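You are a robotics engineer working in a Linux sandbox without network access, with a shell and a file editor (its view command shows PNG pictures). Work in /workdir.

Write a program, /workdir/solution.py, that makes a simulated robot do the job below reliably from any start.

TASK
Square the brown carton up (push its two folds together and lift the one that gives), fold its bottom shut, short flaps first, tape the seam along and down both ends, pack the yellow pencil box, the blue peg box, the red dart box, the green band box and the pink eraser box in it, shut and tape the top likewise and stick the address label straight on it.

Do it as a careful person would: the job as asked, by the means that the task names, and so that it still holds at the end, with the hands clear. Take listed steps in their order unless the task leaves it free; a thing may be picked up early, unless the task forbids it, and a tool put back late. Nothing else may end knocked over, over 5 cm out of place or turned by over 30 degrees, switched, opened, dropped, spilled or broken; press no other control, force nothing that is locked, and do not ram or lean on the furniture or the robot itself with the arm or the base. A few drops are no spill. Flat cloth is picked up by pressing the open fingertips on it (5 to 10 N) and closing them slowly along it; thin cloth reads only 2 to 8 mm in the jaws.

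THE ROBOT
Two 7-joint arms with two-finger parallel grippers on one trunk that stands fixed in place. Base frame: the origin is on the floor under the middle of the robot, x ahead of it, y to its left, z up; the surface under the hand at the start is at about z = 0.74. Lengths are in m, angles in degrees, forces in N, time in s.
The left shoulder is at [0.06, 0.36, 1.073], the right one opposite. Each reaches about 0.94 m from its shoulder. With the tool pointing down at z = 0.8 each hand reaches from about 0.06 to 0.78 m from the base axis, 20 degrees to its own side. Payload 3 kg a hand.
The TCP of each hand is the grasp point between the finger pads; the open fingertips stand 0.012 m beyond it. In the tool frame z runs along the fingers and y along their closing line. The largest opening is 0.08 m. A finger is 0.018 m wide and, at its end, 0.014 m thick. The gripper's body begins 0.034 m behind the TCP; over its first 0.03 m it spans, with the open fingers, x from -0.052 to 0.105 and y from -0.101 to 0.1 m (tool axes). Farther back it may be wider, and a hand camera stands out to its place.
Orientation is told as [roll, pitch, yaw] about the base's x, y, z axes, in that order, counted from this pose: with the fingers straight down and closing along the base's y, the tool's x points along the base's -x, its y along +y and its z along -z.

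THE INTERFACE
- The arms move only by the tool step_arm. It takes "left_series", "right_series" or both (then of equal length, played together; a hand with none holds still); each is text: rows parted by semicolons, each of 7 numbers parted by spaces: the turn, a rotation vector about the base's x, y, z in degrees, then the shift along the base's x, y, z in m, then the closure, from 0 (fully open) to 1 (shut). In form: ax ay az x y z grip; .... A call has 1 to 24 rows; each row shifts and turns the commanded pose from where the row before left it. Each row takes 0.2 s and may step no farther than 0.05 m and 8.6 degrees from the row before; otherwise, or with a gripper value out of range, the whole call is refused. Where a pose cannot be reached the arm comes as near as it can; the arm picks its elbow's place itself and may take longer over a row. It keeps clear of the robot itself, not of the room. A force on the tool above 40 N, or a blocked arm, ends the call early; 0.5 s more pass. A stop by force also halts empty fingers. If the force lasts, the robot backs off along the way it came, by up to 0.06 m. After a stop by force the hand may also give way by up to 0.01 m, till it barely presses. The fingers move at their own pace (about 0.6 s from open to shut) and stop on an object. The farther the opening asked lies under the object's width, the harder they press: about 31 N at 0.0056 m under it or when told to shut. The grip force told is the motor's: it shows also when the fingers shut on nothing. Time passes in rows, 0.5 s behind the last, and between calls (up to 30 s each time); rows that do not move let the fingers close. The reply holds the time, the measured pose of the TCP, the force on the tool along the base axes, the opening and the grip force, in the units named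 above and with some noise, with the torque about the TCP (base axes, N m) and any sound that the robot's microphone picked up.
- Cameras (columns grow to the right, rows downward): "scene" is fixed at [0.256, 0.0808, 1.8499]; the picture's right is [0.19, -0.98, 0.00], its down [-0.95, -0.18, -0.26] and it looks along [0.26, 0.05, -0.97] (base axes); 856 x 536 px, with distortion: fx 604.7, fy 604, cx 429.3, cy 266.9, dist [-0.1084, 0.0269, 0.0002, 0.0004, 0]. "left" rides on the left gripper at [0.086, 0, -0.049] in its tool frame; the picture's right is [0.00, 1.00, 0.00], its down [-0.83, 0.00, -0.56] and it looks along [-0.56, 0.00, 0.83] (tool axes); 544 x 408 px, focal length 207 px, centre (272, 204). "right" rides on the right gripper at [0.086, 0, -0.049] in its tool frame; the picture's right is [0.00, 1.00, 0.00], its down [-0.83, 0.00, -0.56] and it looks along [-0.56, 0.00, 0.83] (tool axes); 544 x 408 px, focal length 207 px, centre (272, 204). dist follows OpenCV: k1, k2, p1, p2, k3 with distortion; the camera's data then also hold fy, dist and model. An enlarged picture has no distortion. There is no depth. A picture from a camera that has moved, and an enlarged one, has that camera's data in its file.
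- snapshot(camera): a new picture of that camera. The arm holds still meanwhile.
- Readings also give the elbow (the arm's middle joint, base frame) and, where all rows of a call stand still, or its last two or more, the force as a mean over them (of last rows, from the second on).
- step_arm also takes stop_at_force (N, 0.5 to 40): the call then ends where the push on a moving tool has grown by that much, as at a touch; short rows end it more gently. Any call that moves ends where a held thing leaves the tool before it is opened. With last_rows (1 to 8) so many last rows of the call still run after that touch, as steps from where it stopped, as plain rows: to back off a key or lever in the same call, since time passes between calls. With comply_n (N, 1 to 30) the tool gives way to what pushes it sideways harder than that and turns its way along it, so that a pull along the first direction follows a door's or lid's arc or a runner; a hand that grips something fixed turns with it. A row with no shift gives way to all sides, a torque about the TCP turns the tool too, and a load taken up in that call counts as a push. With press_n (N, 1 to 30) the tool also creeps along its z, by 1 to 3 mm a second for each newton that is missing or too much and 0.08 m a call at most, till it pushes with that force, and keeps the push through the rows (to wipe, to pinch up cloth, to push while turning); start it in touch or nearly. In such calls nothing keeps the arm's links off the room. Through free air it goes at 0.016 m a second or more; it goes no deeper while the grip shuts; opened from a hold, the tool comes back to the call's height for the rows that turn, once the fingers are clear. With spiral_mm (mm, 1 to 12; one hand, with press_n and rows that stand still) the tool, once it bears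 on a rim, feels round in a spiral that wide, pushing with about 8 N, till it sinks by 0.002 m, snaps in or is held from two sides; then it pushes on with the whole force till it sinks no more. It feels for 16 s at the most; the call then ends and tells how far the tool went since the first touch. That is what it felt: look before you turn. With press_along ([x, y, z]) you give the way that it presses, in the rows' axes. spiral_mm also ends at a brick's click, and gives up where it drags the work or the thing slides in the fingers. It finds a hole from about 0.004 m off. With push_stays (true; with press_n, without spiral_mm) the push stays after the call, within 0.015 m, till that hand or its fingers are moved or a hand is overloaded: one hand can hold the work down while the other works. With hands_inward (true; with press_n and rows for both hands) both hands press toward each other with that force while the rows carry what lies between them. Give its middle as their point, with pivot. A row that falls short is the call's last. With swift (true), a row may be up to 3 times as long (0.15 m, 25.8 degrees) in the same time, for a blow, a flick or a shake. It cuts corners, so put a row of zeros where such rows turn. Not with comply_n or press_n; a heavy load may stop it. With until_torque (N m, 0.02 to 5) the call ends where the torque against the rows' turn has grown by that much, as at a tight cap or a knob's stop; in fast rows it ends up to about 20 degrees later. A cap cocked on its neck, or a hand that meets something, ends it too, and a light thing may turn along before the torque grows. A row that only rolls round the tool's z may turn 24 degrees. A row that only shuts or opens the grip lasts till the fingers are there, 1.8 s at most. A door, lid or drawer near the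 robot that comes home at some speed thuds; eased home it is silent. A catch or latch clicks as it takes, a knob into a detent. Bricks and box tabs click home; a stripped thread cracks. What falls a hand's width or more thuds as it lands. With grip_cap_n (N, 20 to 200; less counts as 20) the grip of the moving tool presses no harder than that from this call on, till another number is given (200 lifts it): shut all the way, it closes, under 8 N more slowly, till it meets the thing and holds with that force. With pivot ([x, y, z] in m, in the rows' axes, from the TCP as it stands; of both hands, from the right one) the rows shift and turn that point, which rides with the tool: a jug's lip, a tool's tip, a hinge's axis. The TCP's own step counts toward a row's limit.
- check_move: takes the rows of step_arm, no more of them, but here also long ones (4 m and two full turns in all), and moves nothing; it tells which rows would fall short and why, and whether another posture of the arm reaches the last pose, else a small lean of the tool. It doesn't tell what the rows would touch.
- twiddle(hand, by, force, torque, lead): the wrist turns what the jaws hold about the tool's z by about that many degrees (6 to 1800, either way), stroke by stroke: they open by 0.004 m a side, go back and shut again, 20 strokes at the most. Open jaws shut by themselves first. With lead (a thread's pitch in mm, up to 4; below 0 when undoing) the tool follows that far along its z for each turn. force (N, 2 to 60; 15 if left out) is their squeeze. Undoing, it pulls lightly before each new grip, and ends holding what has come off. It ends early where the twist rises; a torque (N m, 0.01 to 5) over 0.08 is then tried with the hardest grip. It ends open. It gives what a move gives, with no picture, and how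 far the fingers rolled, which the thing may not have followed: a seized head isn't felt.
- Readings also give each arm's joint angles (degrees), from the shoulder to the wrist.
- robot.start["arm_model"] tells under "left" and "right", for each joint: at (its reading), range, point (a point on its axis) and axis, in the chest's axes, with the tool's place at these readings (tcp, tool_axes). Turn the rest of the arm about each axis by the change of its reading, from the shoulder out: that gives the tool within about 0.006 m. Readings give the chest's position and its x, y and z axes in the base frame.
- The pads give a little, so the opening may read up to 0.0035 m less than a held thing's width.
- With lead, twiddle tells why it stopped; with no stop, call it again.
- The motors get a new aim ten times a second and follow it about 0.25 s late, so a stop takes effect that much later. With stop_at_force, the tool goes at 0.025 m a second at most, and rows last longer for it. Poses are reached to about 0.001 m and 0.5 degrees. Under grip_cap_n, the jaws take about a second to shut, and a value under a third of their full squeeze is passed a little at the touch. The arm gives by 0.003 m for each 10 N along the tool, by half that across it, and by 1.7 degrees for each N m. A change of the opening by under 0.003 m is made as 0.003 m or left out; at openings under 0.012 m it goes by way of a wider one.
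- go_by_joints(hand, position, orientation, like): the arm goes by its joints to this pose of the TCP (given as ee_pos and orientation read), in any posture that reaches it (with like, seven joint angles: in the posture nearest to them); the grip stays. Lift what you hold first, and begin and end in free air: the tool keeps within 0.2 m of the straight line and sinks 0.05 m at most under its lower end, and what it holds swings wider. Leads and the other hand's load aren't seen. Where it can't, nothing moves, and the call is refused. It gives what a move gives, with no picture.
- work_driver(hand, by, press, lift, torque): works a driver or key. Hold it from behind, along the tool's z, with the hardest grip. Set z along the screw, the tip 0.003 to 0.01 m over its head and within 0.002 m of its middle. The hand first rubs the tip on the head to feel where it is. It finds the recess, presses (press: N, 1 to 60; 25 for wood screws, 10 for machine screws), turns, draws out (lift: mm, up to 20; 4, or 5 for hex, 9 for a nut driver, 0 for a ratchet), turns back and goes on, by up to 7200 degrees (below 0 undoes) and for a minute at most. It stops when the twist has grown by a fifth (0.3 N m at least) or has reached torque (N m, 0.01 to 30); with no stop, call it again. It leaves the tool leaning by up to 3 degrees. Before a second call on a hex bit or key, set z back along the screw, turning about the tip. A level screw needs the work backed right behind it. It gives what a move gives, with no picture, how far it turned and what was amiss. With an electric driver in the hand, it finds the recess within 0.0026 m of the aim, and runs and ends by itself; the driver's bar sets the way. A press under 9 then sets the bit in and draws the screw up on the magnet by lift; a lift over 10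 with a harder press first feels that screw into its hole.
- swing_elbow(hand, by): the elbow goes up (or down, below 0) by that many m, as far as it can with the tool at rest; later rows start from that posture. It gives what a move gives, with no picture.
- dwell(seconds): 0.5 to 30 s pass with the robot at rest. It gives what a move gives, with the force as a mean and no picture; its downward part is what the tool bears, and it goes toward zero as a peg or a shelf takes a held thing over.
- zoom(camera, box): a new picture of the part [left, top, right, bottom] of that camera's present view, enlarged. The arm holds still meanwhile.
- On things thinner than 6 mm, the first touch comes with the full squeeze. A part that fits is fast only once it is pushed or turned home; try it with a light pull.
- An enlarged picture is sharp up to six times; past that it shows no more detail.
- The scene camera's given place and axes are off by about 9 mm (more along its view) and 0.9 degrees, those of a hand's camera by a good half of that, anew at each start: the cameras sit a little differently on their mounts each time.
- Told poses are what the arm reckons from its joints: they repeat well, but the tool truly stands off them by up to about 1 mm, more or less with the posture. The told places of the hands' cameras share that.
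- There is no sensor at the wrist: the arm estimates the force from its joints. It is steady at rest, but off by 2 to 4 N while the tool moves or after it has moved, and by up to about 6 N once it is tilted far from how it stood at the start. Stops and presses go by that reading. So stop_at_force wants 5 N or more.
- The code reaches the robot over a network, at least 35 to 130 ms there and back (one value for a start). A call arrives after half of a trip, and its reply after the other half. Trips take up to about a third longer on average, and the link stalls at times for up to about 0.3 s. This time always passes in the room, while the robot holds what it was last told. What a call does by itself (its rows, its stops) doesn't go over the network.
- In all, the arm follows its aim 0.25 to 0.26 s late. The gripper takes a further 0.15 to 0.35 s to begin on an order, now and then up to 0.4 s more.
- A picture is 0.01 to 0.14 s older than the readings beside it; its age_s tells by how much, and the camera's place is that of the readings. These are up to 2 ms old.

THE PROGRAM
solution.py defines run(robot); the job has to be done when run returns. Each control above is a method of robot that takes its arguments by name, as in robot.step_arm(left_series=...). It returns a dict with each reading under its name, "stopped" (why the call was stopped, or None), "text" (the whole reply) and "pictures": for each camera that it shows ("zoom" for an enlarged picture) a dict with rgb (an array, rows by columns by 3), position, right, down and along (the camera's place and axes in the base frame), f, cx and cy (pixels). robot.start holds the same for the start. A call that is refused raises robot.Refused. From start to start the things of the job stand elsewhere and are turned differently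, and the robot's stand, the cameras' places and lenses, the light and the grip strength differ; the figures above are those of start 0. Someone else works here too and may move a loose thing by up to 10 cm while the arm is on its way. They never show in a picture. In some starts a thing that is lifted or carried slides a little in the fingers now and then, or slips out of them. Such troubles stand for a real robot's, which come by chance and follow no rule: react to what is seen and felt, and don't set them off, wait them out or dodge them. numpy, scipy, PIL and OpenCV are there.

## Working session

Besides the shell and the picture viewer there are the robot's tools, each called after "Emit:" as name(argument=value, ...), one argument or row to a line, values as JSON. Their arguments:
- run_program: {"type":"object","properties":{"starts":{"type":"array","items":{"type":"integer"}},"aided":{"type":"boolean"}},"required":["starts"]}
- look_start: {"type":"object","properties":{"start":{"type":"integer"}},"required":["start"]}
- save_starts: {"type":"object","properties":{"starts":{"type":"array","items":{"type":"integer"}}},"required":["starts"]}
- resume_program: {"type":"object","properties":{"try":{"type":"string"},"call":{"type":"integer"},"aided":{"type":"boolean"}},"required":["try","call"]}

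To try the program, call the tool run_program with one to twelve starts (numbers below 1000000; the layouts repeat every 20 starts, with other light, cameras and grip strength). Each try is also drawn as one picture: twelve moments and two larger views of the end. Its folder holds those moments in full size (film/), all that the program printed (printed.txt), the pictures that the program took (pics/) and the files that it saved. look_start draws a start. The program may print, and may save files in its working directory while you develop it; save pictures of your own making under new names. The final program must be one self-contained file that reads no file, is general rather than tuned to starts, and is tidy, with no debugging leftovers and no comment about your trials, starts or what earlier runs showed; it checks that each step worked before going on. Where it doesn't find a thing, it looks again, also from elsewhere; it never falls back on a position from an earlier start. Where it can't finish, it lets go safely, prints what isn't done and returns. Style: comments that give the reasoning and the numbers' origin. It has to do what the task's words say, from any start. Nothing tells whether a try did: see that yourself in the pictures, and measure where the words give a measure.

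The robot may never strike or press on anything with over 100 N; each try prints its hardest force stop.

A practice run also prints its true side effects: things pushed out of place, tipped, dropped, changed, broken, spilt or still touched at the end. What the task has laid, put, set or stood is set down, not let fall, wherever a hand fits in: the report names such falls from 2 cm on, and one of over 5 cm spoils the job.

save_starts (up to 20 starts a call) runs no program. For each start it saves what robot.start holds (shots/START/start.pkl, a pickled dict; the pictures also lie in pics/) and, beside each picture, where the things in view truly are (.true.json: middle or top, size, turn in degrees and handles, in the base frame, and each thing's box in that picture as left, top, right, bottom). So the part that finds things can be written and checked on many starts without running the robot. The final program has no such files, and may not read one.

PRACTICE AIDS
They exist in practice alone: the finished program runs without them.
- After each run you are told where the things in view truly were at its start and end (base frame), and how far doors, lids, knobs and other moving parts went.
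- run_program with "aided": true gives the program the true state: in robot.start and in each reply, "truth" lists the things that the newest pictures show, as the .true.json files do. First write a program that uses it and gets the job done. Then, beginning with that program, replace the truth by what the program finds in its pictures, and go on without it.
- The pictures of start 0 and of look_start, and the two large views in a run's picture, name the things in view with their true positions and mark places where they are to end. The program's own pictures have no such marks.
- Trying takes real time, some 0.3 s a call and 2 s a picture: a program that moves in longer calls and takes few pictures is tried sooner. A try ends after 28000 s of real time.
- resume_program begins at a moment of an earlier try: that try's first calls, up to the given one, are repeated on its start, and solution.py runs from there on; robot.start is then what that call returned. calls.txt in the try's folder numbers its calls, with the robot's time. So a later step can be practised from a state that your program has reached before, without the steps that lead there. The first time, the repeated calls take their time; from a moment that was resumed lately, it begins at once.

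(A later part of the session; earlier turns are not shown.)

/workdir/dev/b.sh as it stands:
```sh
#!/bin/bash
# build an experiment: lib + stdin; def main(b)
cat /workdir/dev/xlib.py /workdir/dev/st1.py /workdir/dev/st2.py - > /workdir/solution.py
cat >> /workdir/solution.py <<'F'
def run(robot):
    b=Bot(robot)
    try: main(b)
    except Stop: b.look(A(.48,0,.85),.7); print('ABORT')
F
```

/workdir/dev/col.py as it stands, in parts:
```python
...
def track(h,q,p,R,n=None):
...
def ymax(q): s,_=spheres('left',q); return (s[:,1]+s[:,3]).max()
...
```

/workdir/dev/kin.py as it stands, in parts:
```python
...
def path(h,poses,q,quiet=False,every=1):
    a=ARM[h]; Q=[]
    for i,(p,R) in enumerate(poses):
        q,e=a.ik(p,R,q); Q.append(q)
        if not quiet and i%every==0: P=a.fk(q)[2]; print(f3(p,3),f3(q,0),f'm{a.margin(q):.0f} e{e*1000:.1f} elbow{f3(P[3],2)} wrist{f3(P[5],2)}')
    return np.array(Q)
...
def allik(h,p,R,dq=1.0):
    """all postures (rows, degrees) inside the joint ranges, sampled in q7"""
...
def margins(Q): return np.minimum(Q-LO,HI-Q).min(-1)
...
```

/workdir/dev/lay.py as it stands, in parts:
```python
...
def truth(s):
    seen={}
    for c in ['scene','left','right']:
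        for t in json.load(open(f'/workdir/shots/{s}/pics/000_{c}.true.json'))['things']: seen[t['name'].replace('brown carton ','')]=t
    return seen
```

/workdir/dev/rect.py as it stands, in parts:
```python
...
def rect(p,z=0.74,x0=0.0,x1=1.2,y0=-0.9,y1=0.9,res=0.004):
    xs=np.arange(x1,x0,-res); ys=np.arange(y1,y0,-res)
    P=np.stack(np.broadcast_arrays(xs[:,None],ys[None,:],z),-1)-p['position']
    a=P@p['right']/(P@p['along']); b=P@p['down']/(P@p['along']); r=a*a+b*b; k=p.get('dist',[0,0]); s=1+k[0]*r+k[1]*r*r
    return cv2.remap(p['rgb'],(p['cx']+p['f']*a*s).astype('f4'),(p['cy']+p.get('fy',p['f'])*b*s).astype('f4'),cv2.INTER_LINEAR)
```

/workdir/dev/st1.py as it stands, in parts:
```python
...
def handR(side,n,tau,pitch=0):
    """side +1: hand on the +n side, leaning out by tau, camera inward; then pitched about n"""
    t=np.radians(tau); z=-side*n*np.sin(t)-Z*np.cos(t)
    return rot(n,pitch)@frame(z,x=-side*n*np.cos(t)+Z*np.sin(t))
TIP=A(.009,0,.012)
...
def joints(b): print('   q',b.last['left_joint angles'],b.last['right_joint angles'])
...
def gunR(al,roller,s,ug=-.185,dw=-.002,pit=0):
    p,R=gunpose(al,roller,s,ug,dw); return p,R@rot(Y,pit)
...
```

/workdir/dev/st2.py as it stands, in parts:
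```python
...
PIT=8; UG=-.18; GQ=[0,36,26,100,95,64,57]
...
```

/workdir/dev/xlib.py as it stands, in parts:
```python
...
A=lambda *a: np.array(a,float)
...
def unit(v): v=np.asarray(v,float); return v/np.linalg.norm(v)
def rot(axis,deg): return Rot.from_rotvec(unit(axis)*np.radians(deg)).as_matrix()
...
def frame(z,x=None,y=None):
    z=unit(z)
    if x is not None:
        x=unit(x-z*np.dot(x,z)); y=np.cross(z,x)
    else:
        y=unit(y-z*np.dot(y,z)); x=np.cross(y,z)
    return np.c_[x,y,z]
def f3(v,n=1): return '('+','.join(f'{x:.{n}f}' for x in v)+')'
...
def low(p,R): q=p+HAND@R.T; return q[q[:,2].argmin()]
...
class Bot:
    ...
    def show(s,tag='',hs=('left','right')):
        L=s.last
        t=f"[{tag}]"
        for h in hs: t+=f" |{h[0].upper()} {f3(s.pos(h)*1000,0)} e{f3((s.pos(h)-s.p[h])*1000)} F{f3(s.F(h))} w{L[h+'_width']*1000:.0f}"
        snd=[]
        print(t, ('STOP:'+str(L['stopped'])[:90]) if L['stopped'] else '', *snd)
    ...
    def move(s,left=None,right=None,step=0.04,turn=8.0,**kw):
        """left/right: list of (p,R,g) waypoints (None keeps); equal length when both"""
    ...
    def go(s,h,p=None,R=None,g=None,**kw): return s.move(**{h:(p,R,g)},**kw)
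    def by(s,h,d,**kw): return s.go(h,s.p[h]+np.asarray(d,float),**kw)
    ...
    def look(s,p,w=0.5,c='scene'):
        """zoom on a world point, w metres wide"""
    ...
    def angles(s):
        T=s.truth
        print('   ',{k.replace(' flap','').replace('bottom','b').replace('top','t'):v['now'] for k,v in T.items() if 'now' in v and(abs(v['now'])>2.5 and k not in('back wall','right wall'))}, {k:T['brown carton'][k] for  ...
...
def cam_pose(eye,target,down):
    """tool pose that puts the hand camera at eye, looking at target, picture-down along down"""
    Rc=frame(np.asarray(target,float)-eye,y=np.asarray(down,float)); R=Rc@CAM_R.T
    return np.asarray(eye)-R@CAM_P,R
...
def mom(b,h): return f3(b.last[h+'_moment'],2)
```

Emit:
resume_program(
  try="043_start8",
  call=112,
  aided=true,
)

```text
start 8: the program ran to its end; ended at 186 s after 21 calls; force stops 0; side effects: kit gun is still touched; picture: runs/046_start8/film.png
truly, at the start (base frame, m): brown carton middle [0.478, 0.02, 0.742], turned -90.0 degrees; yellow pencil box middle [0.41, 0.441, 0.754], turned 4.0 degrees; brown carton inside top [0.438, 0.02, 0.813], turned -90.0 degrees; blue peg box middle [0.413, 0.356, 0.76], turned 4.0 degrees; red dart box middle [0.422, 0.272, 0.755], turned 4.0 degrees; green band box middle [0.521, 0.415, 0.761], turned 4.0 degrees; pink eraser box middle [0.528, 0.315, 0.757], turned 4.0 degrees; address label middle [0.522, -0.485, 0.815], turned -90.0 degrees; brown carton back top flap middle [0.559, -0.12, 0.751], turned to 0.0 degrees (shut 90.0, open 0.0); brown carton front top flap middle [0.559, 0.02, 0.742], turned to 0.0 degrees (shut 90.0, open 0.0); brown carton left top flap middle [0.555, 0.05, 0.748], turned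 to 0.0 degrees (shut 90.0, open 0.0); brown carton back wall middle [0.478, -0.12, 0.751], turned to 178.0 degrees (shut 90.0, open 0.0); brown carton left wall middle [0.478, 0.05, 0.748], turned to 2.0 degrees (shut 90.0, open 0.0); carton leaflet middle [0.788, -0.055, 0.873], turned -90.0 degrees; brown carton back bottom flap middle [0.397, -0.12, 0.751], turned to 0.0 degrees (shut 90.0, open 0.0); brown carton front bottom flap middle [0.397, 0.02, 0.742], turned to 0.0 degrees (shut 90.0, open 0.0)
truly, at the end (base frame, m): brown carton middle [0.539, 0.153, 0.856], turned 176.0 degrees; yellow pencil box middle [0.41, 0.441, 0.754], turned 4.0 degrees; brown carton inside top [0.534, 0.081, 0.896], turned 176.0 degrees; blue peg box middle [0.413, 0.356, 0.76], turned 4.0 degrees; red dart box middle [0.422, 0.272, 0.755], turned 4.0 degrees; green band box middle [0.521, 0.415, 0.761], turned 4.0 degrees; pink eraser box middle [0.528, 0.315, 0.757], turned 4.0 degrees; address label middle [0.522, -0.485, 0.815], turned -90.0 degrees; red tape gun middle [0.453, -0.075, 1.138], turned 89.0 degrees; brown carton right wall middle [0.432, 0.088, 0.856], turned to 89.7 degrees (shut 90.0, open 0.0); brown carton right bottom flap middle [0.468, 0.085, 0.898], turned to 90.0 degrees (shut 90.0, open 0.0); brown carton right top flap middle [0.433, 0.088, 0.779], turned to 0.4 degrees (shut 90.0, open 0.0); brown carton front bottom flap middle [0.537, 0.117, 0.902], turned to 90.3 degrees (shut 90.0, open 0.0); brown carton back bottom flap middle [0.531, 0.045, 0.902], turned to 90.2 degrees (shut 90.0, open 0.0); brown carton back wall middle [0.529, 0.01, 0.856], turned to 90.3 degrees (shut 90.0, open 0.0); brown carton left bottom flap middle [0.6,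 0.077, 0.898], turned to 89.9 degrees (shut 90.0, open 0.0)
truly, parts that move: brown carton back top flap turns from 90 (shut) to 0 (open) degrees: 0 at the start, 0 to 0 on the way, 0 at the end; brown carton front top flap turns from 90 (shut) to 0 (open) degrees: 0 at the start, 0 to 1.7 on the way, 1.7 at the end; brown carton left top flap turns from 90 (shut) to 0 (open) degrees: 0 at the start, 0 to 0 on the way, 0 at the end; brown carton back wall turns from 90 (shut) to 0 (open) degrees: 178 at the start, 90.3 to 178 on the way, 90.3 at the end; brown carton left wall turns from 90 (shut) to 0 (open) degrees: 2 at the start, 2 to 89.7 on the way, 89.7 at the end; brown carton back bottom flap turns from 90 (shut) to 0 (open) degrees: 0 at the start, 0 to 90.3 on the way, 90.2 at the end; brown carton front bottom flap turns from 90 (shut) to 0 (open) degrees: 0 at the start, 0 to 90.3 on the way, 90.3 at the end; brown carton right bottom flap turns from 90 (shut) to 0 (open) degrees: 90 at the start, 89.9 to 90 on the way, 90 at the end
   ~ heard: rip
[(35, 0.109, 0.007)] |L (546,78,919) e(0.1,0.0,0.0) F(-0.6,0.2,8.4) w0 |R (229,92,1044) e(-1.7,0.2,1.8) F(-0.3,1.5,-0.5) w22 
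      M (0.65,-0.15,0.43)
[(35, 0.11, -0.003)] |L (547,79,919) e(0.4,0.1,0.0) F(1.5,-0.4,7.0) w0 |R (225,94,1040) e(-4.4,2.1,7.2) F(-10.6,2.7,12.7) w22 
      M (0.61,-0.85,0.27)
[(35, 0.11, -0.025)] |L (548,79,919) e(2.1,0.8,0.1) F(6.4,0.0,6.1) w0 |R (223,95,1018) e(-6.3,3.1,6.9) F(-15.2,3.8,13.4) w25 
      M (0.65,-0.90,0.27)
[(35, 0.11, -0.05)] |L (548,79,919) e(2.1,0.9,0.1) F(5.9,-0.1,4.6) w0 |R (224,96,992) e(-5.6,3.4,6.6) F(-14.1,3.9,18.7) w28 
      M (-0.04,-2.30,0.05)
[(35, 0.11, -0.076)] |L (548,80,919) e(2.0,1.2,0.0) F(6.2,1.5,4.3) w0 |R (223,95,965) e(-6.2,2.4,5.3) F(-15.4,-0.1,18.0) w32 
      M (0.12,-2.92,-0.18)
   q [30.5, 20.4, -9.2, 115.2, 37.4, 62.0, -137.1] [-59.0, -7.4, 118.3, 161.1, 149.1, 84.4, -45.8]
[(42, 0.111, -0.076)] |L (548,80,919) e(2.0,1.1,0.0) F(5.3,2.5,4.8) w0 |R (240,94,981) e(-5.7,2.9,7.1) F(-14.1,1.4,19.9) w33 
      M (-0.03,-3.04,-0.21)
[(46, 0.111, -0.076)] |L (548,80,918) e(1.8,1.0,-0.1) F(5.7,0.9,4.8) w0 |R (249,94,989) e(-6.5,3.9,7.4) F(-15.0,-0.4,23.8) w34 
      M (-0.12,-3.22,-0.25)
[(50, 0.111, -0.076)] |L (548,80,918) e(1.6,1.1,-0.1) F(5.4,1.6,5.8) w0 |R (260,92,997) e(-6.7,3.3,9.1) F(-17.6,1.2,25.7) w34 
      M (0.20,-3.36,-0.14)
   ~ heard: snap
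[(50, 0.135, -0.076)] |L (547,78,919) e(0.7,-0.7,0.1) F(1.3,-2.0,6.5) w0 |R (242,91,990) e(-0.7,-0.6,1.3) F(2.0,1.2,-8.1) w22 
      M (0.97,0.15,0.39)
[(60, 0.135, 0.05)] |L (557,198,976) e(-0.2,-0.0,-3.1) F(0.3,0.8,-1.0) w0 |R (271,89,1129) e(-0.8,0.2,1.3) F(1.6,3.2,-5.6) w22 
      M (0.66,0.07,0.38)
[(90, 0.05, 0.1)] |L (557,198,975) e(-0.1,0.1,-3.2) F(0.8,-0.2,-0.9) w0 |R (450,74,1186) e(-1.0,0.5,1.5) F(0.5,3.0,-5.6) w22 
      M (0.57,0.00,0.31)
   q [22.8, 12.1, -14.0, 117.6, 30.6, 71.9, -142.1] [-92.0, 53.0, 120.3, 150.5, 90.3, 35.3, 40.8]
    {'front b': 90.3, 'left b': 89.9, 'right b': 90.0, 'back b': 90.2, 'left wall': 89.7} {'centre': [0.539, 0.153, 0.856], 'yaw': 176.0, 'tilt': 90}
   q [37.1, 20.6, -11.0, 108.2, 14.1, 59.8, -139.8] [-91.9, 53.0, 120.2, 150.5, 90.3, 35.3, 40.8]
   q [32.6, -24.9, 13.9, 163.8, 3.8, 30.2, 15.1] [-91.9, 53.0, 120.2, 150.5, 90.3, 35.3, 40.8]
```

```bash
cd /workdir; python3 dev/mont.py 045 3 520 -3:; cp pics/m.png pics/m1.png; python3 dev/mont.py 046 3 520 -3:; python3 - <<'E'
from PIL import Image
a=Image.open('/workdir/pics/m1.png');b=Image.open('/workdir/pics/m.png');N=Image.new('RGB',(a.size[0],a.size[1]+b.size[1]));N.paste(a,(0,0));N.paste(b,(0,a.size[1]));N.save('/workdir/pics/m.png')
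E
```

```text
/workdir/runs/045_start8 3 (1560, 390)
/workdir/runs/046_start8 3 (1560, 390)
```

View /workdir/pics/m.png

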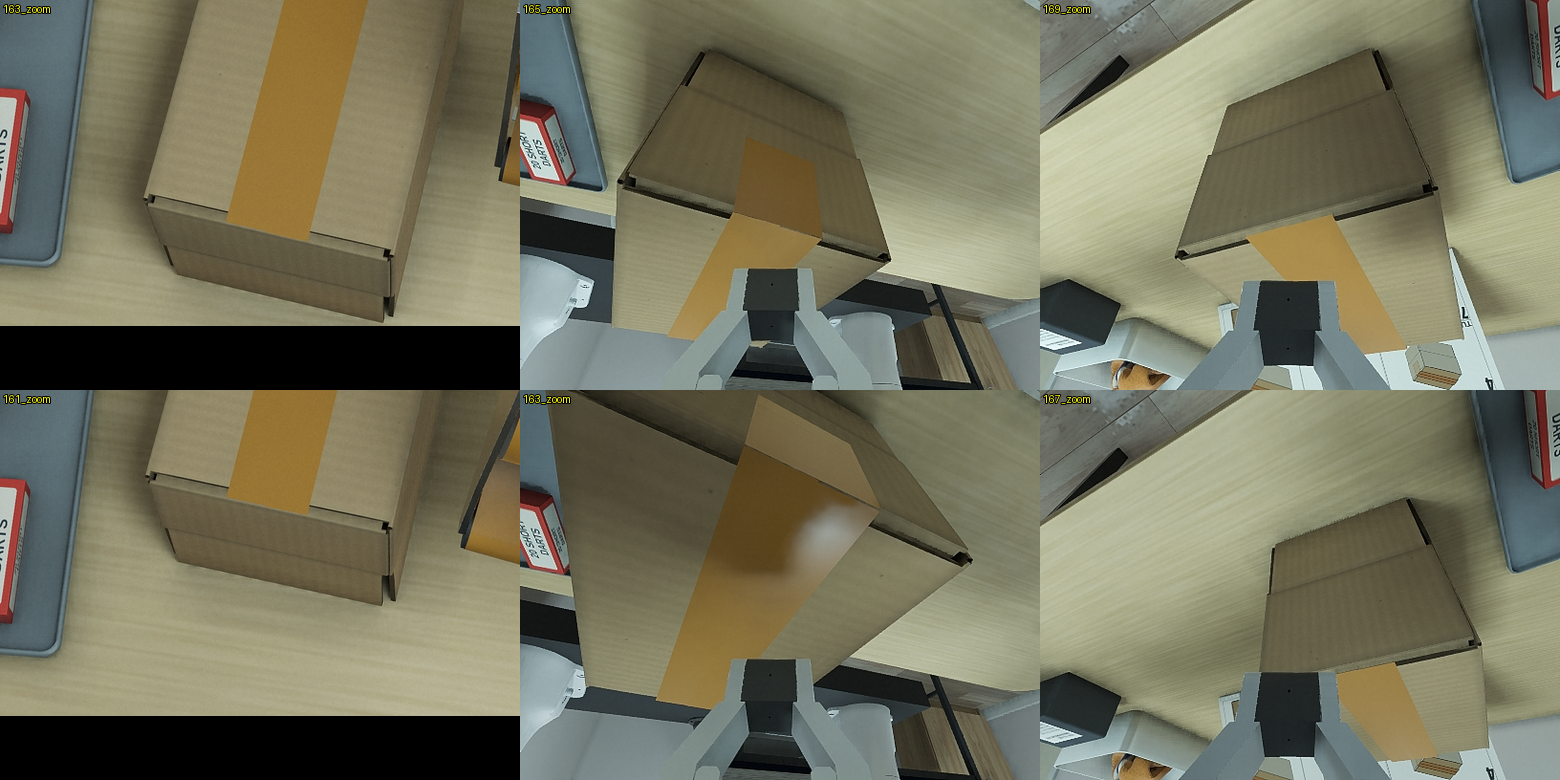

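```bash
cd /workdir
python3 - <<'E'
import sys; sys.path.insert(0,'/workdir/dev')
from col import *
exec(open('/workdir/dev/st1.py').read())
def test(cx,cy,az,top,pit,an,q0,show=False):
    c=A(cx,cy,top); s=rot(Z,-az)@-X; G=lambda al,ds,dz:gunR(al,c+s*ds+Z*dz,s,-.18,-.001,pit)
    W=[(120,-.135,.1),(120,-.135,-.05),(120,-.109,-.05),(120,-.109,0),(100,-.1035,.013),(90,0,.013),(72,.03,.013),(55,.06,.012),(an+5,.1035,.01),(an,.113,-.003),(an,.113,-.07),(48,.113,-.07),(48,.135,-.07),(60,.135,.05)]
    Q=allik('right',*G(*W[0]),3.); Q=Q[(Q[:,4]>0)&(Q[:,1]>0)&(np.abs(Q[:,0])<100)]; best=[]
    for q in Q[::max(1,len(Q)//10)]:
        q0=q; m=99; L=[]
        for w in W[1:]:
            T=track('right',q,*G(*w)); q=T[-1]; m=min(m,margins(T).min()); L.append(q)
            if m<-5: break
        best.append((m,f3(q0,0),f3(L[min(9,len(L)-1)],0)))
    return max(best)
for top in(.9045,.838):
  for cx in(.445,.5,.56):
    for az,pit in((0,8),(0,15),(-8,8),(0,0)):
        print(top,cx,az,pit,test(cx,.06,az,top,pit,20,None))
E
```

```text
0.9045 0.445 0 8 (np.float64(8.358723148477338), '(-26,52,68,93,74,42,82)', '(-17,23,67,163,131,72,-79)')
0.9045 0.445 0 15 (np.float64(11.45162303118633), '(-28,56,72,94,81,40,73)', '(-27,42,70,159,115,57,-83)')
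0.9045 0.445 -8 8 (np.float64(3.649620334933701), '(-15,49,56,84,74,54,88)', '(-54,-22,109,169,134,106,-54)')
0.9045 0.445 0 0 (np.float64(6.005871615526445), '(-26,53,70,91,59,41,94)', '(-13,16,69,167,146,75,-78)')
0.9045 0.5 0 8 (np.float64(10.937546747359221), '(51,48,-47,81,134,90,97)', '(100,15,-48,162,137,94,-56)')
0.9045 0.5 0 15 (np.float64(17.694537944179046), '(-21,61,69,81,71,41,82)', '(-37,60,73,153,102,39,-80)')
0.9045 0.5 -8 8 (np.float64(11.741310028986703), '(-9,59,55,67,63,55,97)', '(-41,43,73,159,99,51,-71)')
0.9045 0.5 0 0 (np.float64(12.217342544188597), '(-16,56,61,75,56,47,100)', '(-28,31,73,160,133,62,-83)')
0.9045 0.56 0 8 (np.float64(20.690391515121377), '(-5,63,52,56,62,53,100)', '(-34,45,70,150,109,50,-75)')
0.9045 0.56 0 15 (np.float64(22.010808657897684), '(-5,61,49,59,76,53,91)', '(-27,39,63,148,101,60,-67)')Traceback (most recent call last):
  File "<stdin>", line 18, in <module>
  File "<stdin>", line 14, in test
ValueError: max() iterable argument is empty
```

```bash
cd /workdir; dev/b.sh <<'E'
def main(b):
    c=A(.4664,.0706,.9045); s=unit(A(-.9962,.0872,0)); h='right'; n=np.cross(Z,s)
    G=lambda al,ds,dz:gunR(al,c+s*ds+Z*dz,s,UG,-.001,PIT)
    b.p[h],b.R[h]=G(55,.06,.012)
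    def to(*a,**k):
        b.move(right=[G(*a)],step=k.get('step',.008),turn=k.get('turn',5)); b.show(a); print('      M',mom(b,h))
    to(40,.08,.012); to(25,.1,.013); joints(b); to(22,.111,.01); to(22,.115,.003); to(22,.115,-.006); to(22,.112,-.015)
    for z in(-.03,-.045,-.06,-.07): to(22,.112,z)
    joints(b)
    for a in(30,36,42,46,50): to(a,.113,-.07,turn=3)
    to(50,.14,-.07); b.by("left",Z*.04); b.by("left",Z*.02-n*.12); to(60,.14,.05,step=.03); to(90,.05,.1,step=.03,turn=8); b.by(h,n*.15)
    b.look(c+s*.08,.3); b.angles()
    b.go('left',c-n*.15+Z*.1,frame(-Z,x=-n))
    b.go('left',*cam_pose(c+s*.22+Z*.1-n*.05,c+s*.1-Z*.03,Z)); joints(b); b.look(c+s*.1-Z*.03,.3,'left')
E
```

```text
(no output)
```

Emit:
resume_program(
  try="043_start8",
  call=110,
  aided=true,
)

```text
start 8: the program ran to its end; ended at 189 s after 26 calls; force stops 0; side effects: kit gun is still touched; picture: runs/047_start8/film.png
truly, at the start (base frame, m): brown carton middle [0.478, 0.02, 0.742], turned -90.0 degrees; yellow pencil box middle [0.41, 0.441, 0.754], turned 4.0 degrees; brown carton inside top [0.438, 0.02, 0.813], turned -90.0 degrees; blue peg box middle [0.413, 0.356, 0.76], turned 4.0 degrees; red dart box middle [0.422, 0.272, 0.755], turned 4.0 degrees; green band box middle [0.521, 0.415, 0.761], turned 4.0 degrees; pink eraser box middle [0.528, 0.315, 0.757], turned 4.0 degrees; address label middle [0.522, -0.485, 0.815], turned -90.0 degrees; brown carton back top flap middle [0.559, -0.12, 0.751], turned to 0.0 degrees (shut 90.0, open 0.0); brown carton front top flap middle [0.559, 0.02, 0.742], turned to 0.0 degrees (shut 90.0, open 0.0); brown carton left top flap middle [0.555, 0.05, 0.748], turned to 0.0 degrees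 (shut 90.0, open 0.0); brown carton back wall middle [0.478, -0.12, 0.751], turned to 178.0 degrees (shut 90.0, open 0.0); brown carton left wall middle [0.478, 0.05, 0.748], turned to 2.0 degrees (shut 90.0, open 0.0); carton leaflet middle [0.788, -0.055, 0.873], turned -90.0 degrees; brown carton back bottom flap middle [0.397, -0.12, 0.751], turned to 0.0 degrees (shut 90.0, open 0.0); brown carton front bottom flap middle [0.397, 0.02, 0.742], turned to 0.0 degrees (shut 90.0, open 0.0)
truly, at the end (base frame, m): brown carton middle [0.473, 0.14, 0.856], turned 176.0 degrees; yellow pencil box middle [0.41, 0.441, 0.754], turned 4.0 degrees; brown carton inside top [0.468, 0.069, 0.896], turned 176.0 degrees; blue peg box middle [0.413, 0.356, 0.76], turned 4.0 degrees; red dart box middle [0.422, 0.272, 0.755], turned 4.0 degrees; green band box middle [0.521, 0.415, 0.761], turned 4.0 degrees; pink eraser box middle [0.528, 0.315, 0.757], turned 4.0 degrees; address label middle [0.522, -0.485, 0.815], turned -90.0 degrees; red tape gun middle [0.454, -0.078, 1.143], turned 164.0 degrees; brown carton right bottom flap middle [0.402, 0.073, 0.898], turned to 90.0 degrees (shut 90.0, open 0.0); brown carton right wall middle [0.366, 0.075, 0.856], turned to 89.6 degrees (shut 90.0, open 0.0); brown carton front bottom flap middle [0.47, 0.105, 0.902], turned to 90.3 degrees (shut 90.0, open 0.0); brown carton back bottom flap middle [0.465, 0.032, 0.902], turned to 90.1 degrees (shut 90.0, open 0.0); brown carton right top flap middle [0.366, 0.075, 0.779], turned to 0.4 degrees (shut 90.0, open 0.0); brown carton back wall middle [0.462, -0.003, 0.856], turned to 90.4 degrees (shut 90.0, open 0.0); brown carton left bottom flap middle [0.534, 0.064, 0.898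], turned to 90.0 degrees (shut 90.0, open 0.0)
truly, parts that move: brown carton back top flap turns from 90 (shut) to 0 (open) degrees: 0 at the start, 0 to 0 on the way, 0 at the end; brown carton front top flap turns from 90 (shut) to 0 (open) degrees: 0 at the start, 0 to 1.3 on the way, 1 at the end; brown carton left top flap turns from 90 (shut) to 0 (open) degrees: 0 at the start, 0 to 0 on the way, 0 at the end; brown carton back wall turns from 90 (shut) to 0 (open) degrees: 178 at the start, 90.4 to 178 on the way, 90.4 at the end; brown carton left wall turns from 90 (shut) to 0 (open) degrees: 2 at the start, 2 to 89.6 on the way, 89.6 at the end; brown carton back bottom flap turns from 90 (shut) to 0 (open) degrees: 0 at the start, 0 to 90.3 on the way, 90.1 at the end; brown carton front bottom flap turns from 90 (shut) to 0 (open) degrees: 0 at the start, 0 to 90.3 on the way, 90.3 at the end; brown carton right bottom flap turns from 90 (shut) to 0 (open) degrees: 90 at the start, 89.9 to 90 on the way, 90 at the end
 rip
[(22, 0.115, -0.006)] |L (548,79,919) e(1.3,0.3,0.0) F(2.3,-0.8,6.9) w0 |R (196,96,1000) e(-2.1,0.6,2.7) F(0.2,4.3,-4.5) w22 
      M (0.57,0.51,0.54)
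[(22, 0.112, -0.015)] |L (548,78,919) e(1.9,0.2,0.0) F(3.9,-0.9,6.1) w0 |R (198,96,991) e(-3.2,1.1,2.4) F(-3.4,3.6,-4.4) w22 
      M (0.61,0.75,0.61)
   ~ heard: rip
[(22, 0.112, -0.03)] |L (548,79,919) e(1.9,0.4,0.0) F(3.8,-0.2,7.1) w0 |R (198,96,976) e(-3.3,0.8,2.3) F(-2.8,2.0,-5.5) w22 
      M (0.74,0.71,0.60)
   ~ heard: rip
[(22, 0.112, -0.045)] |L (548,79,919) e(1.8,0.4,0.0) F(4.2,-0.7,6.6) w0 |R (198,96,961) e(-2.9,0.8,2.5) F(-3.5,3.2,-4.6) w22 
      M (0.57,0.78,0.50)
[(22, 0.112, -0.06)] |L (548,79,919) e(1.9,0.3,0.0) F(4.8,-1.5,6.4) w0 |R (198,96,946) e(-2.9,1.2,2.5) F(-1.9,2.0,-4.0) w22 
      M (0.51,0.68,0.59)
[(22, 0.112, -0.07)] |L (548,79,919) e(1.9,0.3,0.0) F(4.6,-0.9,6.6) w0 |R (198,96,936) e(-3.0,0.8,2.4) F(-2.1,2.5,-5.0) w22 
      M (0.69,0.63,0.61)
   q [30.5, 20.4, -9.1, 115.2, 37.5, 62.0, -137.1] [-61.2, -14.5, 125.7, 161.9, 154.3, 89.9, -52.2]
[(30, 0.113, -0.07)] |L (548,79,919) e(1.9,0.3,0.0) F(3.6,-1.1,6.9) w0 |R (214,95,956) e(-1.7,1.0,2.1) F(-0.5,1.5,-6.9) w22 
      M (0.70,0.54,0.28)
[(36, 0.113, -0.07)] |L (548,79,919) e(1.8,0.3,0.0) F(3.5,-0.9,6.9) w0 |R (228,93,971) e(-0.9,0.9,2.8) F(-1.4,1.2,-6.0) w22 
      M (0.62,0.60,0.33)
[(42, 0.113, -0.07)] |L (548,79,919) e(1.8,0.3,0.0) F(3.7,-1.5,6.6) w0 |R (243,92,983) e(-0.4,0.5,2.7) F(1.2,2.1,-5.3) w22 
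      M (0.58,0.50,0.43)
[(46, 0.113, -0.07)] |L (548,79,919) e(1.8,0.3,0.0) F(3.2,0.0,7.5) w0 |R (253,91,990) e(-1.0,0.4,2.5) F(0.1,3.7,-5.7) w22 
      M (0.71,0.33,0.45)
[(50, 0.113, -0.07)] |L (549,79,919) e(2.3,0.5,0.0) F(6.1,0.0,5.9) w0 |R (261,91,998) e(-3.9,1.8,3.3) F(-7.8,4.2,-0.5) w22 
      M (0.53,0.66,0.39)
[(50, 0.14, -0.07)] |L (548,79,919) e(1.7,0.3,0.0) F(4.0,0.0,6.7) w0 |R (238,93,996) e(0.1,1.0,2.0) F(2.7,0.3,-3.7) w22 
      M (0.60,0.10,0.58)
   ~ heard: snap
[(60, 0.14, 0.05)] |L (557,198,976) e(-0.2,-0.0,-3.2) F(0.1,-0.4,-0.5) w0 |R (266,90,1129) e(-0.3,1.4,1.7) F(3.2,4.8,-4.1) w22 
      M (0.62,-0.01,0.51)
[(90, 0.05, 0.1)] |L (557,198,976) e(-0.1,-0.0,-3.1) F(0.1,-0.3,-0.7) w0 |R (450,74,1186) e(-0.4,1.5,1.6) F(0.2,1.6,-7.1) w22 
      M (0.69,-0.03,0.15)
    {'front b': 90.3, 'left b': 90.0, 'left wall': 89.6, 'back b': 90.1, 'right b': 90.0} {'centre': [0.473, 0.14, 0.856], 'yaw': 176.0, 'tilt': 90}
   q [27.7, -25.6, 19.4, 163.8, 9.2, 30.4, 11.0] [-92.9, 51.2, 120.6, 150.3, 90.9, 37.3, 41.0]
```

```bash
cd /workdir; head -12 runs/047_start8/printed.txt; python3 dev/mont.py last 2 760 -2:
```

```text
   ~ heard: rip
[(40, 0.08, 0.012)] |L (546,78,919) e(0.0,-0.1,-0.1) F(-1.1,0.0,9.0) w0 |R (271,89,1060) e(-0.0,0.4,2.3) F(1.9,1.8,-2.7) w22 
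      M (0.64,-0.20,0.47)
[(25, 0.1, 0.013)] |L (546,78,919) e(0.1,-0.2,-0.1) F(-0.7,0.4,8.8) w0 |R (218,93,1026) e(-0.6,-0.2,1.8) F(3.6,1.3,-5.2) w22 
      M (0.77,0.19,0.59)
   q [30.6, 20.3, -9.1, 115.3, 37.5, 62.2, -137.0] [-65.8, 16.8, 123.0, 160.5, 141.1, 62.2, -58.2]
[(22, 0.111, 0.01)] |L (546,78,919) e(0.2,-0.1,0.0) F(-0.4,-0.5,8.5) w0 |R (202,95,1016) e(-0.3,-0.0,2.4) F(1.5,2.9,-6.6) w22 
      M (0.85,0.18,0.43)
[(22, 0.115, 0.003)] |L (546,78,919) e(0.2,-0.1,0.0) F(-0.3,-0.8,8.2) w0 |R (198,96,1009) e(-0.7,0.9,2.6) F(2.4,2.5,-6.4) w22 
      M (0.80,0.22,0.55)
   ~ heard: rip
[(22, 0.115, -0.006)] |L (548,79,919) e(1.3,0.3,0.0) F(2.3,-0.8,6.9) w0 |R (196,96,1000) e(-2.1,0.6,2.7) F(0.2,4.3,-4.5) w22 
/workdir/runs/047_start8 2 (1520, 570)
```

View /workdir/pics/m.png

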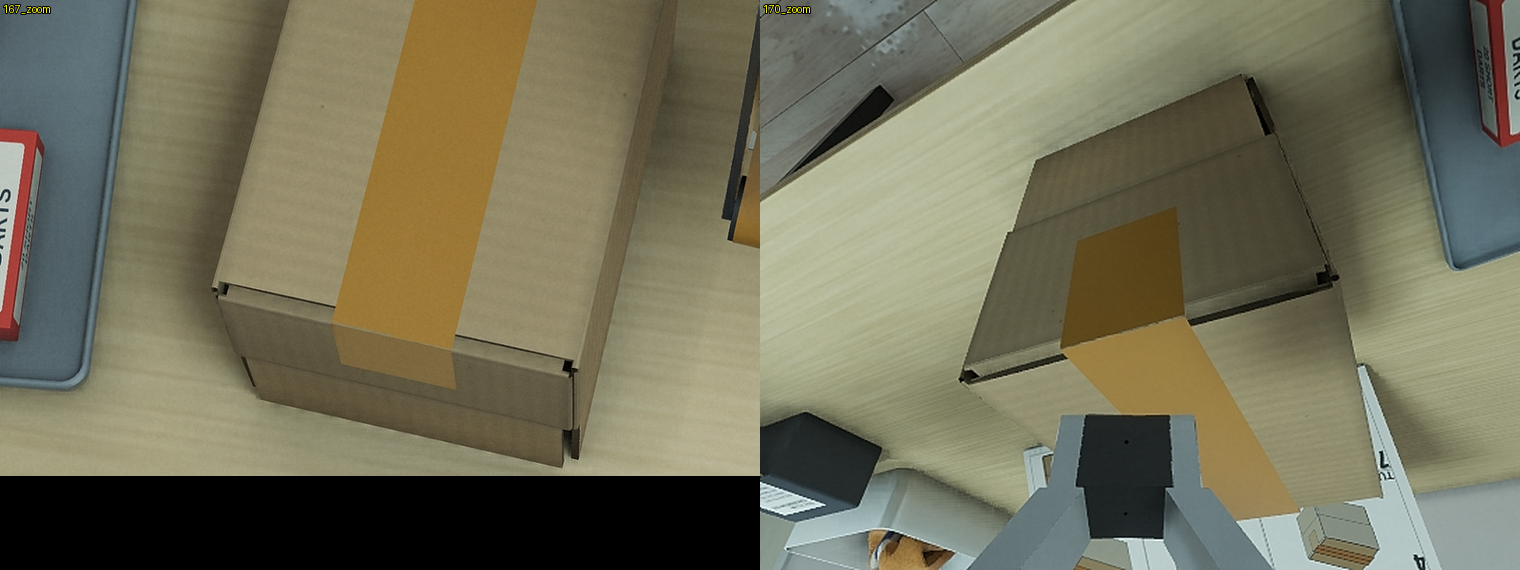

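```bash
cd /workdir
cat >> dev/col.py <<'E'
def plan(h,W,cond=None,n=14,top=3,wall=.5):
    """best start postures for min-norm tracking through poses W"""
    Q=allik(h,*W[0],2.)
    if cond is not None: Q=Q[cond(Q)]
    out=[]
    for q in Q[::max(1,len(Q)//n)]:
        q0=q; m=margins(q); y=0; L=[q]
        for w in W[1:]:
            T=track(h,q,*w[:2]); q=T[-1]; m=min(m,margins(T).min()); L.append(q)
            if m<-5: break
        if h=='left': y=max(ymax(q) for q in L)
        out.append((m-1000*max(0,y-wall),m,y,L))
    out.sort(key=lambda o:-o[0]); return out[:top]
def pp(o): return '; '.join(f'm{m:.0f} y{y:.3f} {f3(L[0],0)}->{f3(L[-1],0)}' for _,m,y,L in o)
E
python3 - <<'E'
import sys; sys.path.insert(0,'/workdir/dev')
from col import *
exec(open('/workdir/dev/st1.py').read())
s=-X; n=np.cross(Z,s)
print(rot(n,90)@Z)
for cx in(.445,.56):
  for tau in(50,62):
    for g0 in(45,):
      for h,side in(('left',-1),('right',1)):
        W=[]
        for f in np.linspace(0,1,7):
            Q=rot(n,-90*f); c=A(cx,.05,.856+.04*np.sin(np.pi*f)-.0125*f); R=Q@handR(side,n,tau,g0); W.append((c+Q@(s*.04+Z*.015+side*n*.0735)-R@TIP,R))
        print(cx,tau,g0,h,pp(plan(h,W,lambda Q:(np.abs(Q[:,0])<100),top=2)))
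E
```

```text
[-1.  0.  0.]
0.445 50 45 left m8 y0.459 (-62,-29,94,166,142,69,-19)->(-116,-36,122,128,76,100,73); m6 y0.456 (-58,-48,98,168,150,80,-5)->(-109,-46,113,128,82,109,71)
0.445 50 45 right m11 y0.000 (89,11,-48,154,153,48,-35)->(64,32,-46,125,81,90,81); m11 y0.000 (-78,-14,120,154,153,50,-31)->(-111,-35,128,125,84,93,80)
0.445 62 45 left m10 y0.450 (-85,-26,106,164,130,84,-25)->(-117,-37,122,133,86,104,69); m10 y0.447 (99,33,-76,164,133,89,-21)->(65,40,-61,133,88,107,69)
0.445 62 45 right m24 y0.000 (-39,31,66,150,136,40,-59)->(-39,43,60,133,53,44,88); m22 y0.000 (-24,20,53,152,136,48,-49)->(-27,33,49,132,64,53,82)
0.56 50 45 left m27 y0.464 (76,24,-58,147,130,62,-21)->(46,46,-47,104,77,105,80); m22 y0.456 (-82,-52,105,150,142,82,-3)->(-124,-57,118,104,88,116,79)
0.56 50 45 right m25 y0.000 (42,18,-11,137,139,44,-31)->(27,38,-12,102,67,83,91); m23 y0.000 (80,26,-49,139,141,53,-19)->(49,45,-41,101,82,97,88)
0.56 62 45 left m27 y0.456 (86,53,-71,147,137,99,-7)->(56,58,-62,111,98,119,78); m9 y0.449 (-85,-76,107,149,155,111,9)->(-117,-73,106,112,112,133,81)
0.56 62 45 right m34 y0.000 (56,24,-31,138,130,64,-23)->(40,40,-29,108,87,91,83); m26 y0.000 (-25,33,50,133,122,37,-43)->(-19,44,40,110,53,59,93)
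```

```bash
cd /workdir; python3 - <<'E'
import sys; sys.path.insert(0,'/workdir/dev')
from col import *
exec(open('/workdir/dev/st1.py').read())
s=-X; n=np.cross(Z,s)
for cx in(.445,):
  for tau in(40,55,70):
    for g0 in(30,10,-10):
      for h,side in(('left',-1),):
        W=[]
        for f in np.linspace(0,1,5):
            Q=rot(n,-90*f); c=A(cx,.05,.856+.04*np.sin(np.pi*f)-.0125*f); R=Q@handR(side,n,tau,g0); W.append((c+Q@(s*.04+Z*.015+side*n*.0735)-R@TIP,R))
        print(cx,tau,g0,h,f'{min(low(*w)[2] for w in W):.3f}',pp(plan(h,W,lambda Q:(np.abs(Q[:,0])<100),top=2,n=20)))
E
```

```text
0.445 40 30 left 0.803 m11 y0.462 (-51,-34,89,163,132,54,7)->(-123,-43,127,117,67,111,84); m10 y0.467 (-72,6,100,157,135,25,-25)->(-118,-48,121,116,71,116,82)
0.445 40 10 left 0.786 m14 y0.455 (-58,-60,90,160,116,83,39)->(-124,-61,122,106,75,137,92); m8 y0.455 (-56,-91,95,163,132,107,53)->(-114,-83,104,106,92,157,89)
0.445 40 -10 left 0.767 m15 y0.458 (-70,-71,90,152,106,107,53)->(-127,-72,121,99,83,155,104); m13 y0.454 (-70,-86,90,153,114,119,57)->(-123,-80,114,99,90,162,103)
0.445 55 30 left 0.796 m10 y0.450 (-67,-41,95,164,130,82,3)->(-118,-47,120,125,82,117,81); m8 y0.450 (-63,-64,99,166,143,98,17)->(-110,-62,109,124,92,131,80)
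0.445 55 10 left 0.783 m15 y0.457 (-72,-42,95,159,115,86,23)->(-125,-53,125,118,83,129,95); m12 y0.447 (-68,-74,97,162,132,111,37)->(-115,-70,111,118,96,146,95)
0.445 55 -10 left 0.770 m8 y0.458 (-79,-56,96,153,108,105,43)->(-127,-62,125,114,89,144,111); m8 y0.463 (96,33,-80,152,98,85,39)->(47,55,-48,114,84,136,111)
0.445 70 30 left 0.788 m17 y0.468 (50,14,-38,157,110,76,-17)->(40,31,-36,133,84,101,80); m12 y0.444 (97,57,-74,162,135,114,3)->(68,56,-66,133,101,128,81)
0.445 70 10 left 0.781 m19 y0.463 (65,18,-54,155,104,81,7)->(46,40,-44,130,87,115,97); m17 y0.452 (-88,-50,105,157,121,110,17)->(-120,-53,121,130,97,130,97)
0.445 70 -10 left 0.774 m4 y0.457 (-94,-46,107,153,110,109,33)->(-126,-53,126,128,97,133,115); m3 y0.452 (92,62,-77,154,120,123,39)->(60,60,-60,128,103,141,116)
```

```bash
cd /workdir; cat dev/lay.py | head -30; python3 dev/lay.py; python3 -c "
import json
t=json.load(open('shots/8/pics/000_scene.true.json'))
print(json.dumps(t)[:1800])"; cat dev/rect.py
```

```text
import json,numpy as np
def truth(s):
    seen={}
    for c in ['scene','left','right']:
        for t in json.load(open(f'/workdir/shots/{s}/pics/000_{c}.true.json'))['things']: seen[t['name'].replace('brown carton ','')]=t
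    return seen
{"time_s": 0.0, "things": [{"name": "brown carton", "centre": [0.478, 0.02, 0.742], "size": [0.2, 0.091, 0.004], "yaw": -90.0, "tilt": 0, "foot_top_z": [0.74, 0.743]}, {"name": "yellow pencil box", "centre": [0.41, 0.441, 0.754], "size": [0.094, 0.046, 0.02], "yaw": 4.0, "tilt": 0, "foot_top_z": [0.744, 0.764], "box": [235, 265, 263, 308]}, {"name": "brown carton inside", "top": [0.438, 0.02, 0.813], "size": [0.188, 0.128], "yaw": -90.0}, {"name": "blue peg box", "centre": [0.413, 0.356, 0.76], "size": [0.08, 0.044, 0.032], "yaw": 4.0, "tilt": 0, "foot_top_z": [0.744, 0.776], "box": [272, 270, 299, 310]}, {"name": "red dart box", "centre": [0.422, 0.272, 0.755], "size": [0.09, 0.034, 0.022], "yaw": 4.0, "tilt": 0, "foot_top_z": [0.744, 0.766], "box": [311, 271, 334, 313]}, {"name": "green band box", "centre": [0.521, 0.415, 0.761], "size": [0.054, 0.046, 0.034], "yaw": 4.0, "tilt": 0, "foot_top_z": [0.744, 0.778], "box": [258, 229, 284, 256]}, {"name": "pink eraser box", "centre": [0.528, 0.315, 0.757], "size": [0.05, 0.04, 0.026], "yaw": 4.0, "tilt": 0, "foot_top_z": [0.744, 0.77], "box": [303, 234, 325, 258]}, {"name": "address label", "centre": [0.522, -0.485, 0.815], "size": [0.076, 0.114, 0.0], "yaw": -90.0, "tilt": 0, "foot_top_z": [0.814, 0.816], "box": [652, 264, 687, 319]}, {"name": "brown carton back top flap", "centre": [0.559, -0.12, 0.751], "handles": [[0.587, -0.12, 0.751]], "moves": "turns", "axis": [0.0, 1.0, 0.0], "pivot": [0.524, -0.12, 0.751], "now": 0.0, "shut_open": [90.0, 0.0], "box": [458, 262, 471, 271]}, {"name": "brown carton front top flap", "centre": [0.559, 0.02, 0.742], "handles": [[0.587, 0.02, 0.742]], "moves": "turns", "axis": [0.0, -1.0, 0.0], "pivot": [0.524, 0.02, 0.742], "now": 0.0, "shut_open": [90.0, 0.0], "box": [404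, 234, 459, 27
import pickle,numpy as np,cv2,json
def rect(p,z=0.74,x0=0.0,x1=1.2,y0=-0.9,y1=0.9,res=0.004):
    xs=np.arange(x1,x0,-res); ys=np.arange(y1,y0,-res)
    P=np.stack(np.broadcast_arrays(xs[:,None],ys[None,:],z),-1)-p['position']
    a=P@p['right']/(P@p['along']); b=P@p['down']/(P@p['along']); r=a*a+b*b; k=p.get('dist',[0,0]); s=1+k[0]*r+k[1]*r*r
    return cv2.remap(p['rgb'],(p['cx']+p['f']*a*s).astype('f4'),(p['cy']+p.get('fy',p['f'])*b*s).astype('f4'),cv2.INTER_LINEAR)
```

```bash
cd /workdir; python3 - <<'E'
import sys; sys.path.insert(0,'dev')
from lay import *; from rect import *
from PIL import Image
ims=[]
for s in range(20):
    T=truth(s); c=T['brown carton']; y=np.radians(c['yaw']); e=np.array([np.cos(y),np.sin(y),0]); m=np.array(c['centre'])+.07*e
    L=T.get('carton leaflet'); g=T.get('red tape gun'); tr=T.get('grey stock tray'); lb=T.get('address label')
    f=lambda t:'-' if t is None else f"({t['centre'][0]:.3f},{t['centre'][1]:.3f},{t['yaw']:.0f})"
    print(s,f'flat({m[0]:.3f},{m[1]:.3f},{c["yaw"]:.0f})','leaf',f(L),L and L['size'][:2],'gun',f(g),'tray',f(tr),'lab',f(lb))
    st=pickle.load(open(f'shots/{s}/start.pkl','rb')); im=rect(st['pictures']['scene'],x0=.15,x1=1.05,y0=-.75,y1=.85,res=.004).copy()
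    for yy in(.5,.6,.7): cv2.line(im,(int((.85-yy)/.004),0),(int((.85-yy)/.004),225),(255,0,0),1)
    for xx in(.3,.4): cv2.line(im,(0,int((1.05-xx)/.004)),(400,int((1.05-xx)/.004)),(0,0,255),1)
    cv2.putText(im,str(s),(370,20),0,.6,(255,255,0),2); ims.append(im[:225,:400])
Image.fromarray(np.vstack([np.hstack(ims[i:i+4]) for i in range(0,20,4)])).save('pics/m.png')
E
```

```text
0 flat(0.469,0.120,-113) leaf - None gun - tray (0.501,0.495,28) lab (0.494,-0.353,-66)
1 flat(0.488,-0.012,-68) leaf - None gun - tray (0.588,0.380,99) lab (0.473,-0.536,-75)
2 flat(0.552,0.118,-102) leaf - None gun (0.589,-0.155,2) tray (0.729,0.471,-101) lab (0.625,-0.361,-89)
3 flat(0.425,0.070,-99) leaf - None gun - tray (0.563,0.430,-175) lab (0.478,-0.430,-89)
4 flat(0.434,0.027,-90) leaf (0.810,0.031,-83) [0.42, 0.193] gun - tray - lab (0.487,-0.437,-61)
5 flat(0.428,-0.050,-90) leaf - None gun - tray - lab (0.472,-0.485,-90)
6 flat(0.561,-0.074,-63) leaf - None gun (0.558,-0.328,8) tray (0.603,0.350,-2) lab (0.553,-0.514,-75)
7 flat(0.462,0.022,-80) leaf (0.808,0.023,-90) [0.42, 0.193] gun - tray (0.559,0.416,102) lab (0.543,-0.426,-89)
8 flat(0.478,-0.050,-90) leaf (0.788,-0.055,-90) [0.42, 0.193] gun - tray - lab (0.522,-0.485,-90)
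9 flat(0.488,-0.018,-64) leaf - None gun - tray (0.486,0.352,-157) lab (0.535,-0.512,-82)
10 flat(0.432,0.053,-98) leaf (0.728,-0.013,-88) [0.42, 0.193] gun - tray (0.562,0.387,178) lab (0.403,-0.458,-105)
11 flat(0.490,0.011,-50) leaf (0.831,0.004,-90) [0.42, 0.193] gun (0.493,-0.310,-1) tray (0.552,0.327,-102) lab (0.484,-0.485,-77)
12 flat(0.552,-0.023,-64) leaf - None gun - tray (0.556,0.351,135) lab (0.492,-0.468,-101)
13 flat(0.508,-0.024,-107) leaf - None gun (0.564,-0.296,-8) tray (0.560,0.372,-155) lab (0.537,-0.500,-92)
14 flat(0.539,-0.032,-107) leaf - None gun - tray (0.546,0.334,51) lab (0.528,-0.517,-97)
15 flat(0.476,0.042,-77) leaf (0.874,0.053,-89) [0.42, 0.193] gun (0.516,-0.241,-3) tray (0.574,0.406,25) lab (0.496,-0.434,-89)
16 flat(0.562,-0.026,-77) leaf - None gun - tray (0.615,0.343,-9) lab (0.576,-0.446,-87)Traceback (most recent call last):
  File "<stdin>", line 6, in <module>
KeyError: 'brown carton'
```

View /workdir/pics/m.png

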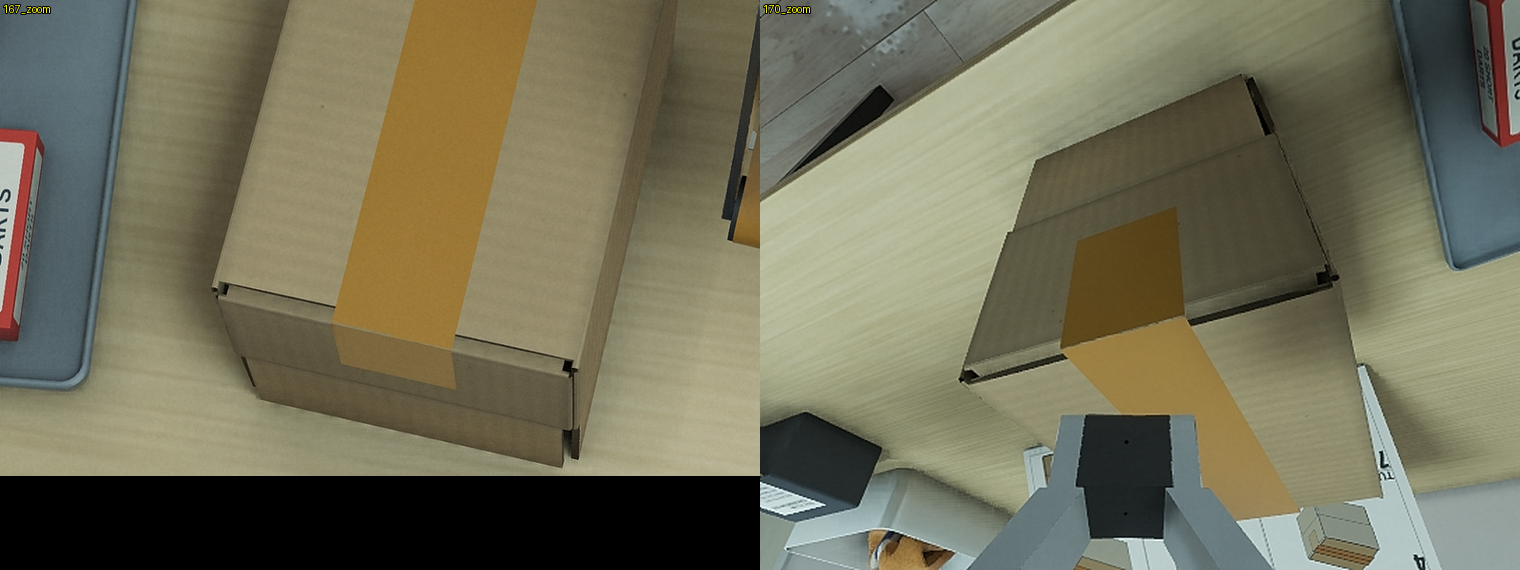

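```bash
cd /workdir; python3 - <<'E'
import sys; sys.path.insert(0,'dev')
from lay import *; from rect import *
from PIL import Image
ims=[]
for s in range(20):
    st=pickle.load(open(f'shots/{s}/start.pkl','rb')); im=rect(st['pictures']['scene'],x0=.15,x1=1.05,y0=-.75,y1=.85,res=.004).copy()
    for yy in(.5,.6,.7): cv2.line(im,(int((.85-yy)/.004),0),(int((.85-yy)/.004),225),(255,0,0),1)
    for xx in(.3,.4,.7): cv2.line(im,(0,int((1.05-xx)/.004)),(400,int((1.05-xx)/.004)),(0,0,255),1)
    cv2.putText(im,str(s),(370,20),0,.6,(255,255,0),2); ims.append(im[:225,:400])
Image.fromarray(np.vstack([np.hstack(ims[i:i+4]) for i in range(0,20,4)])).save('pics/m.png')
E
```

```text
(no output)
```

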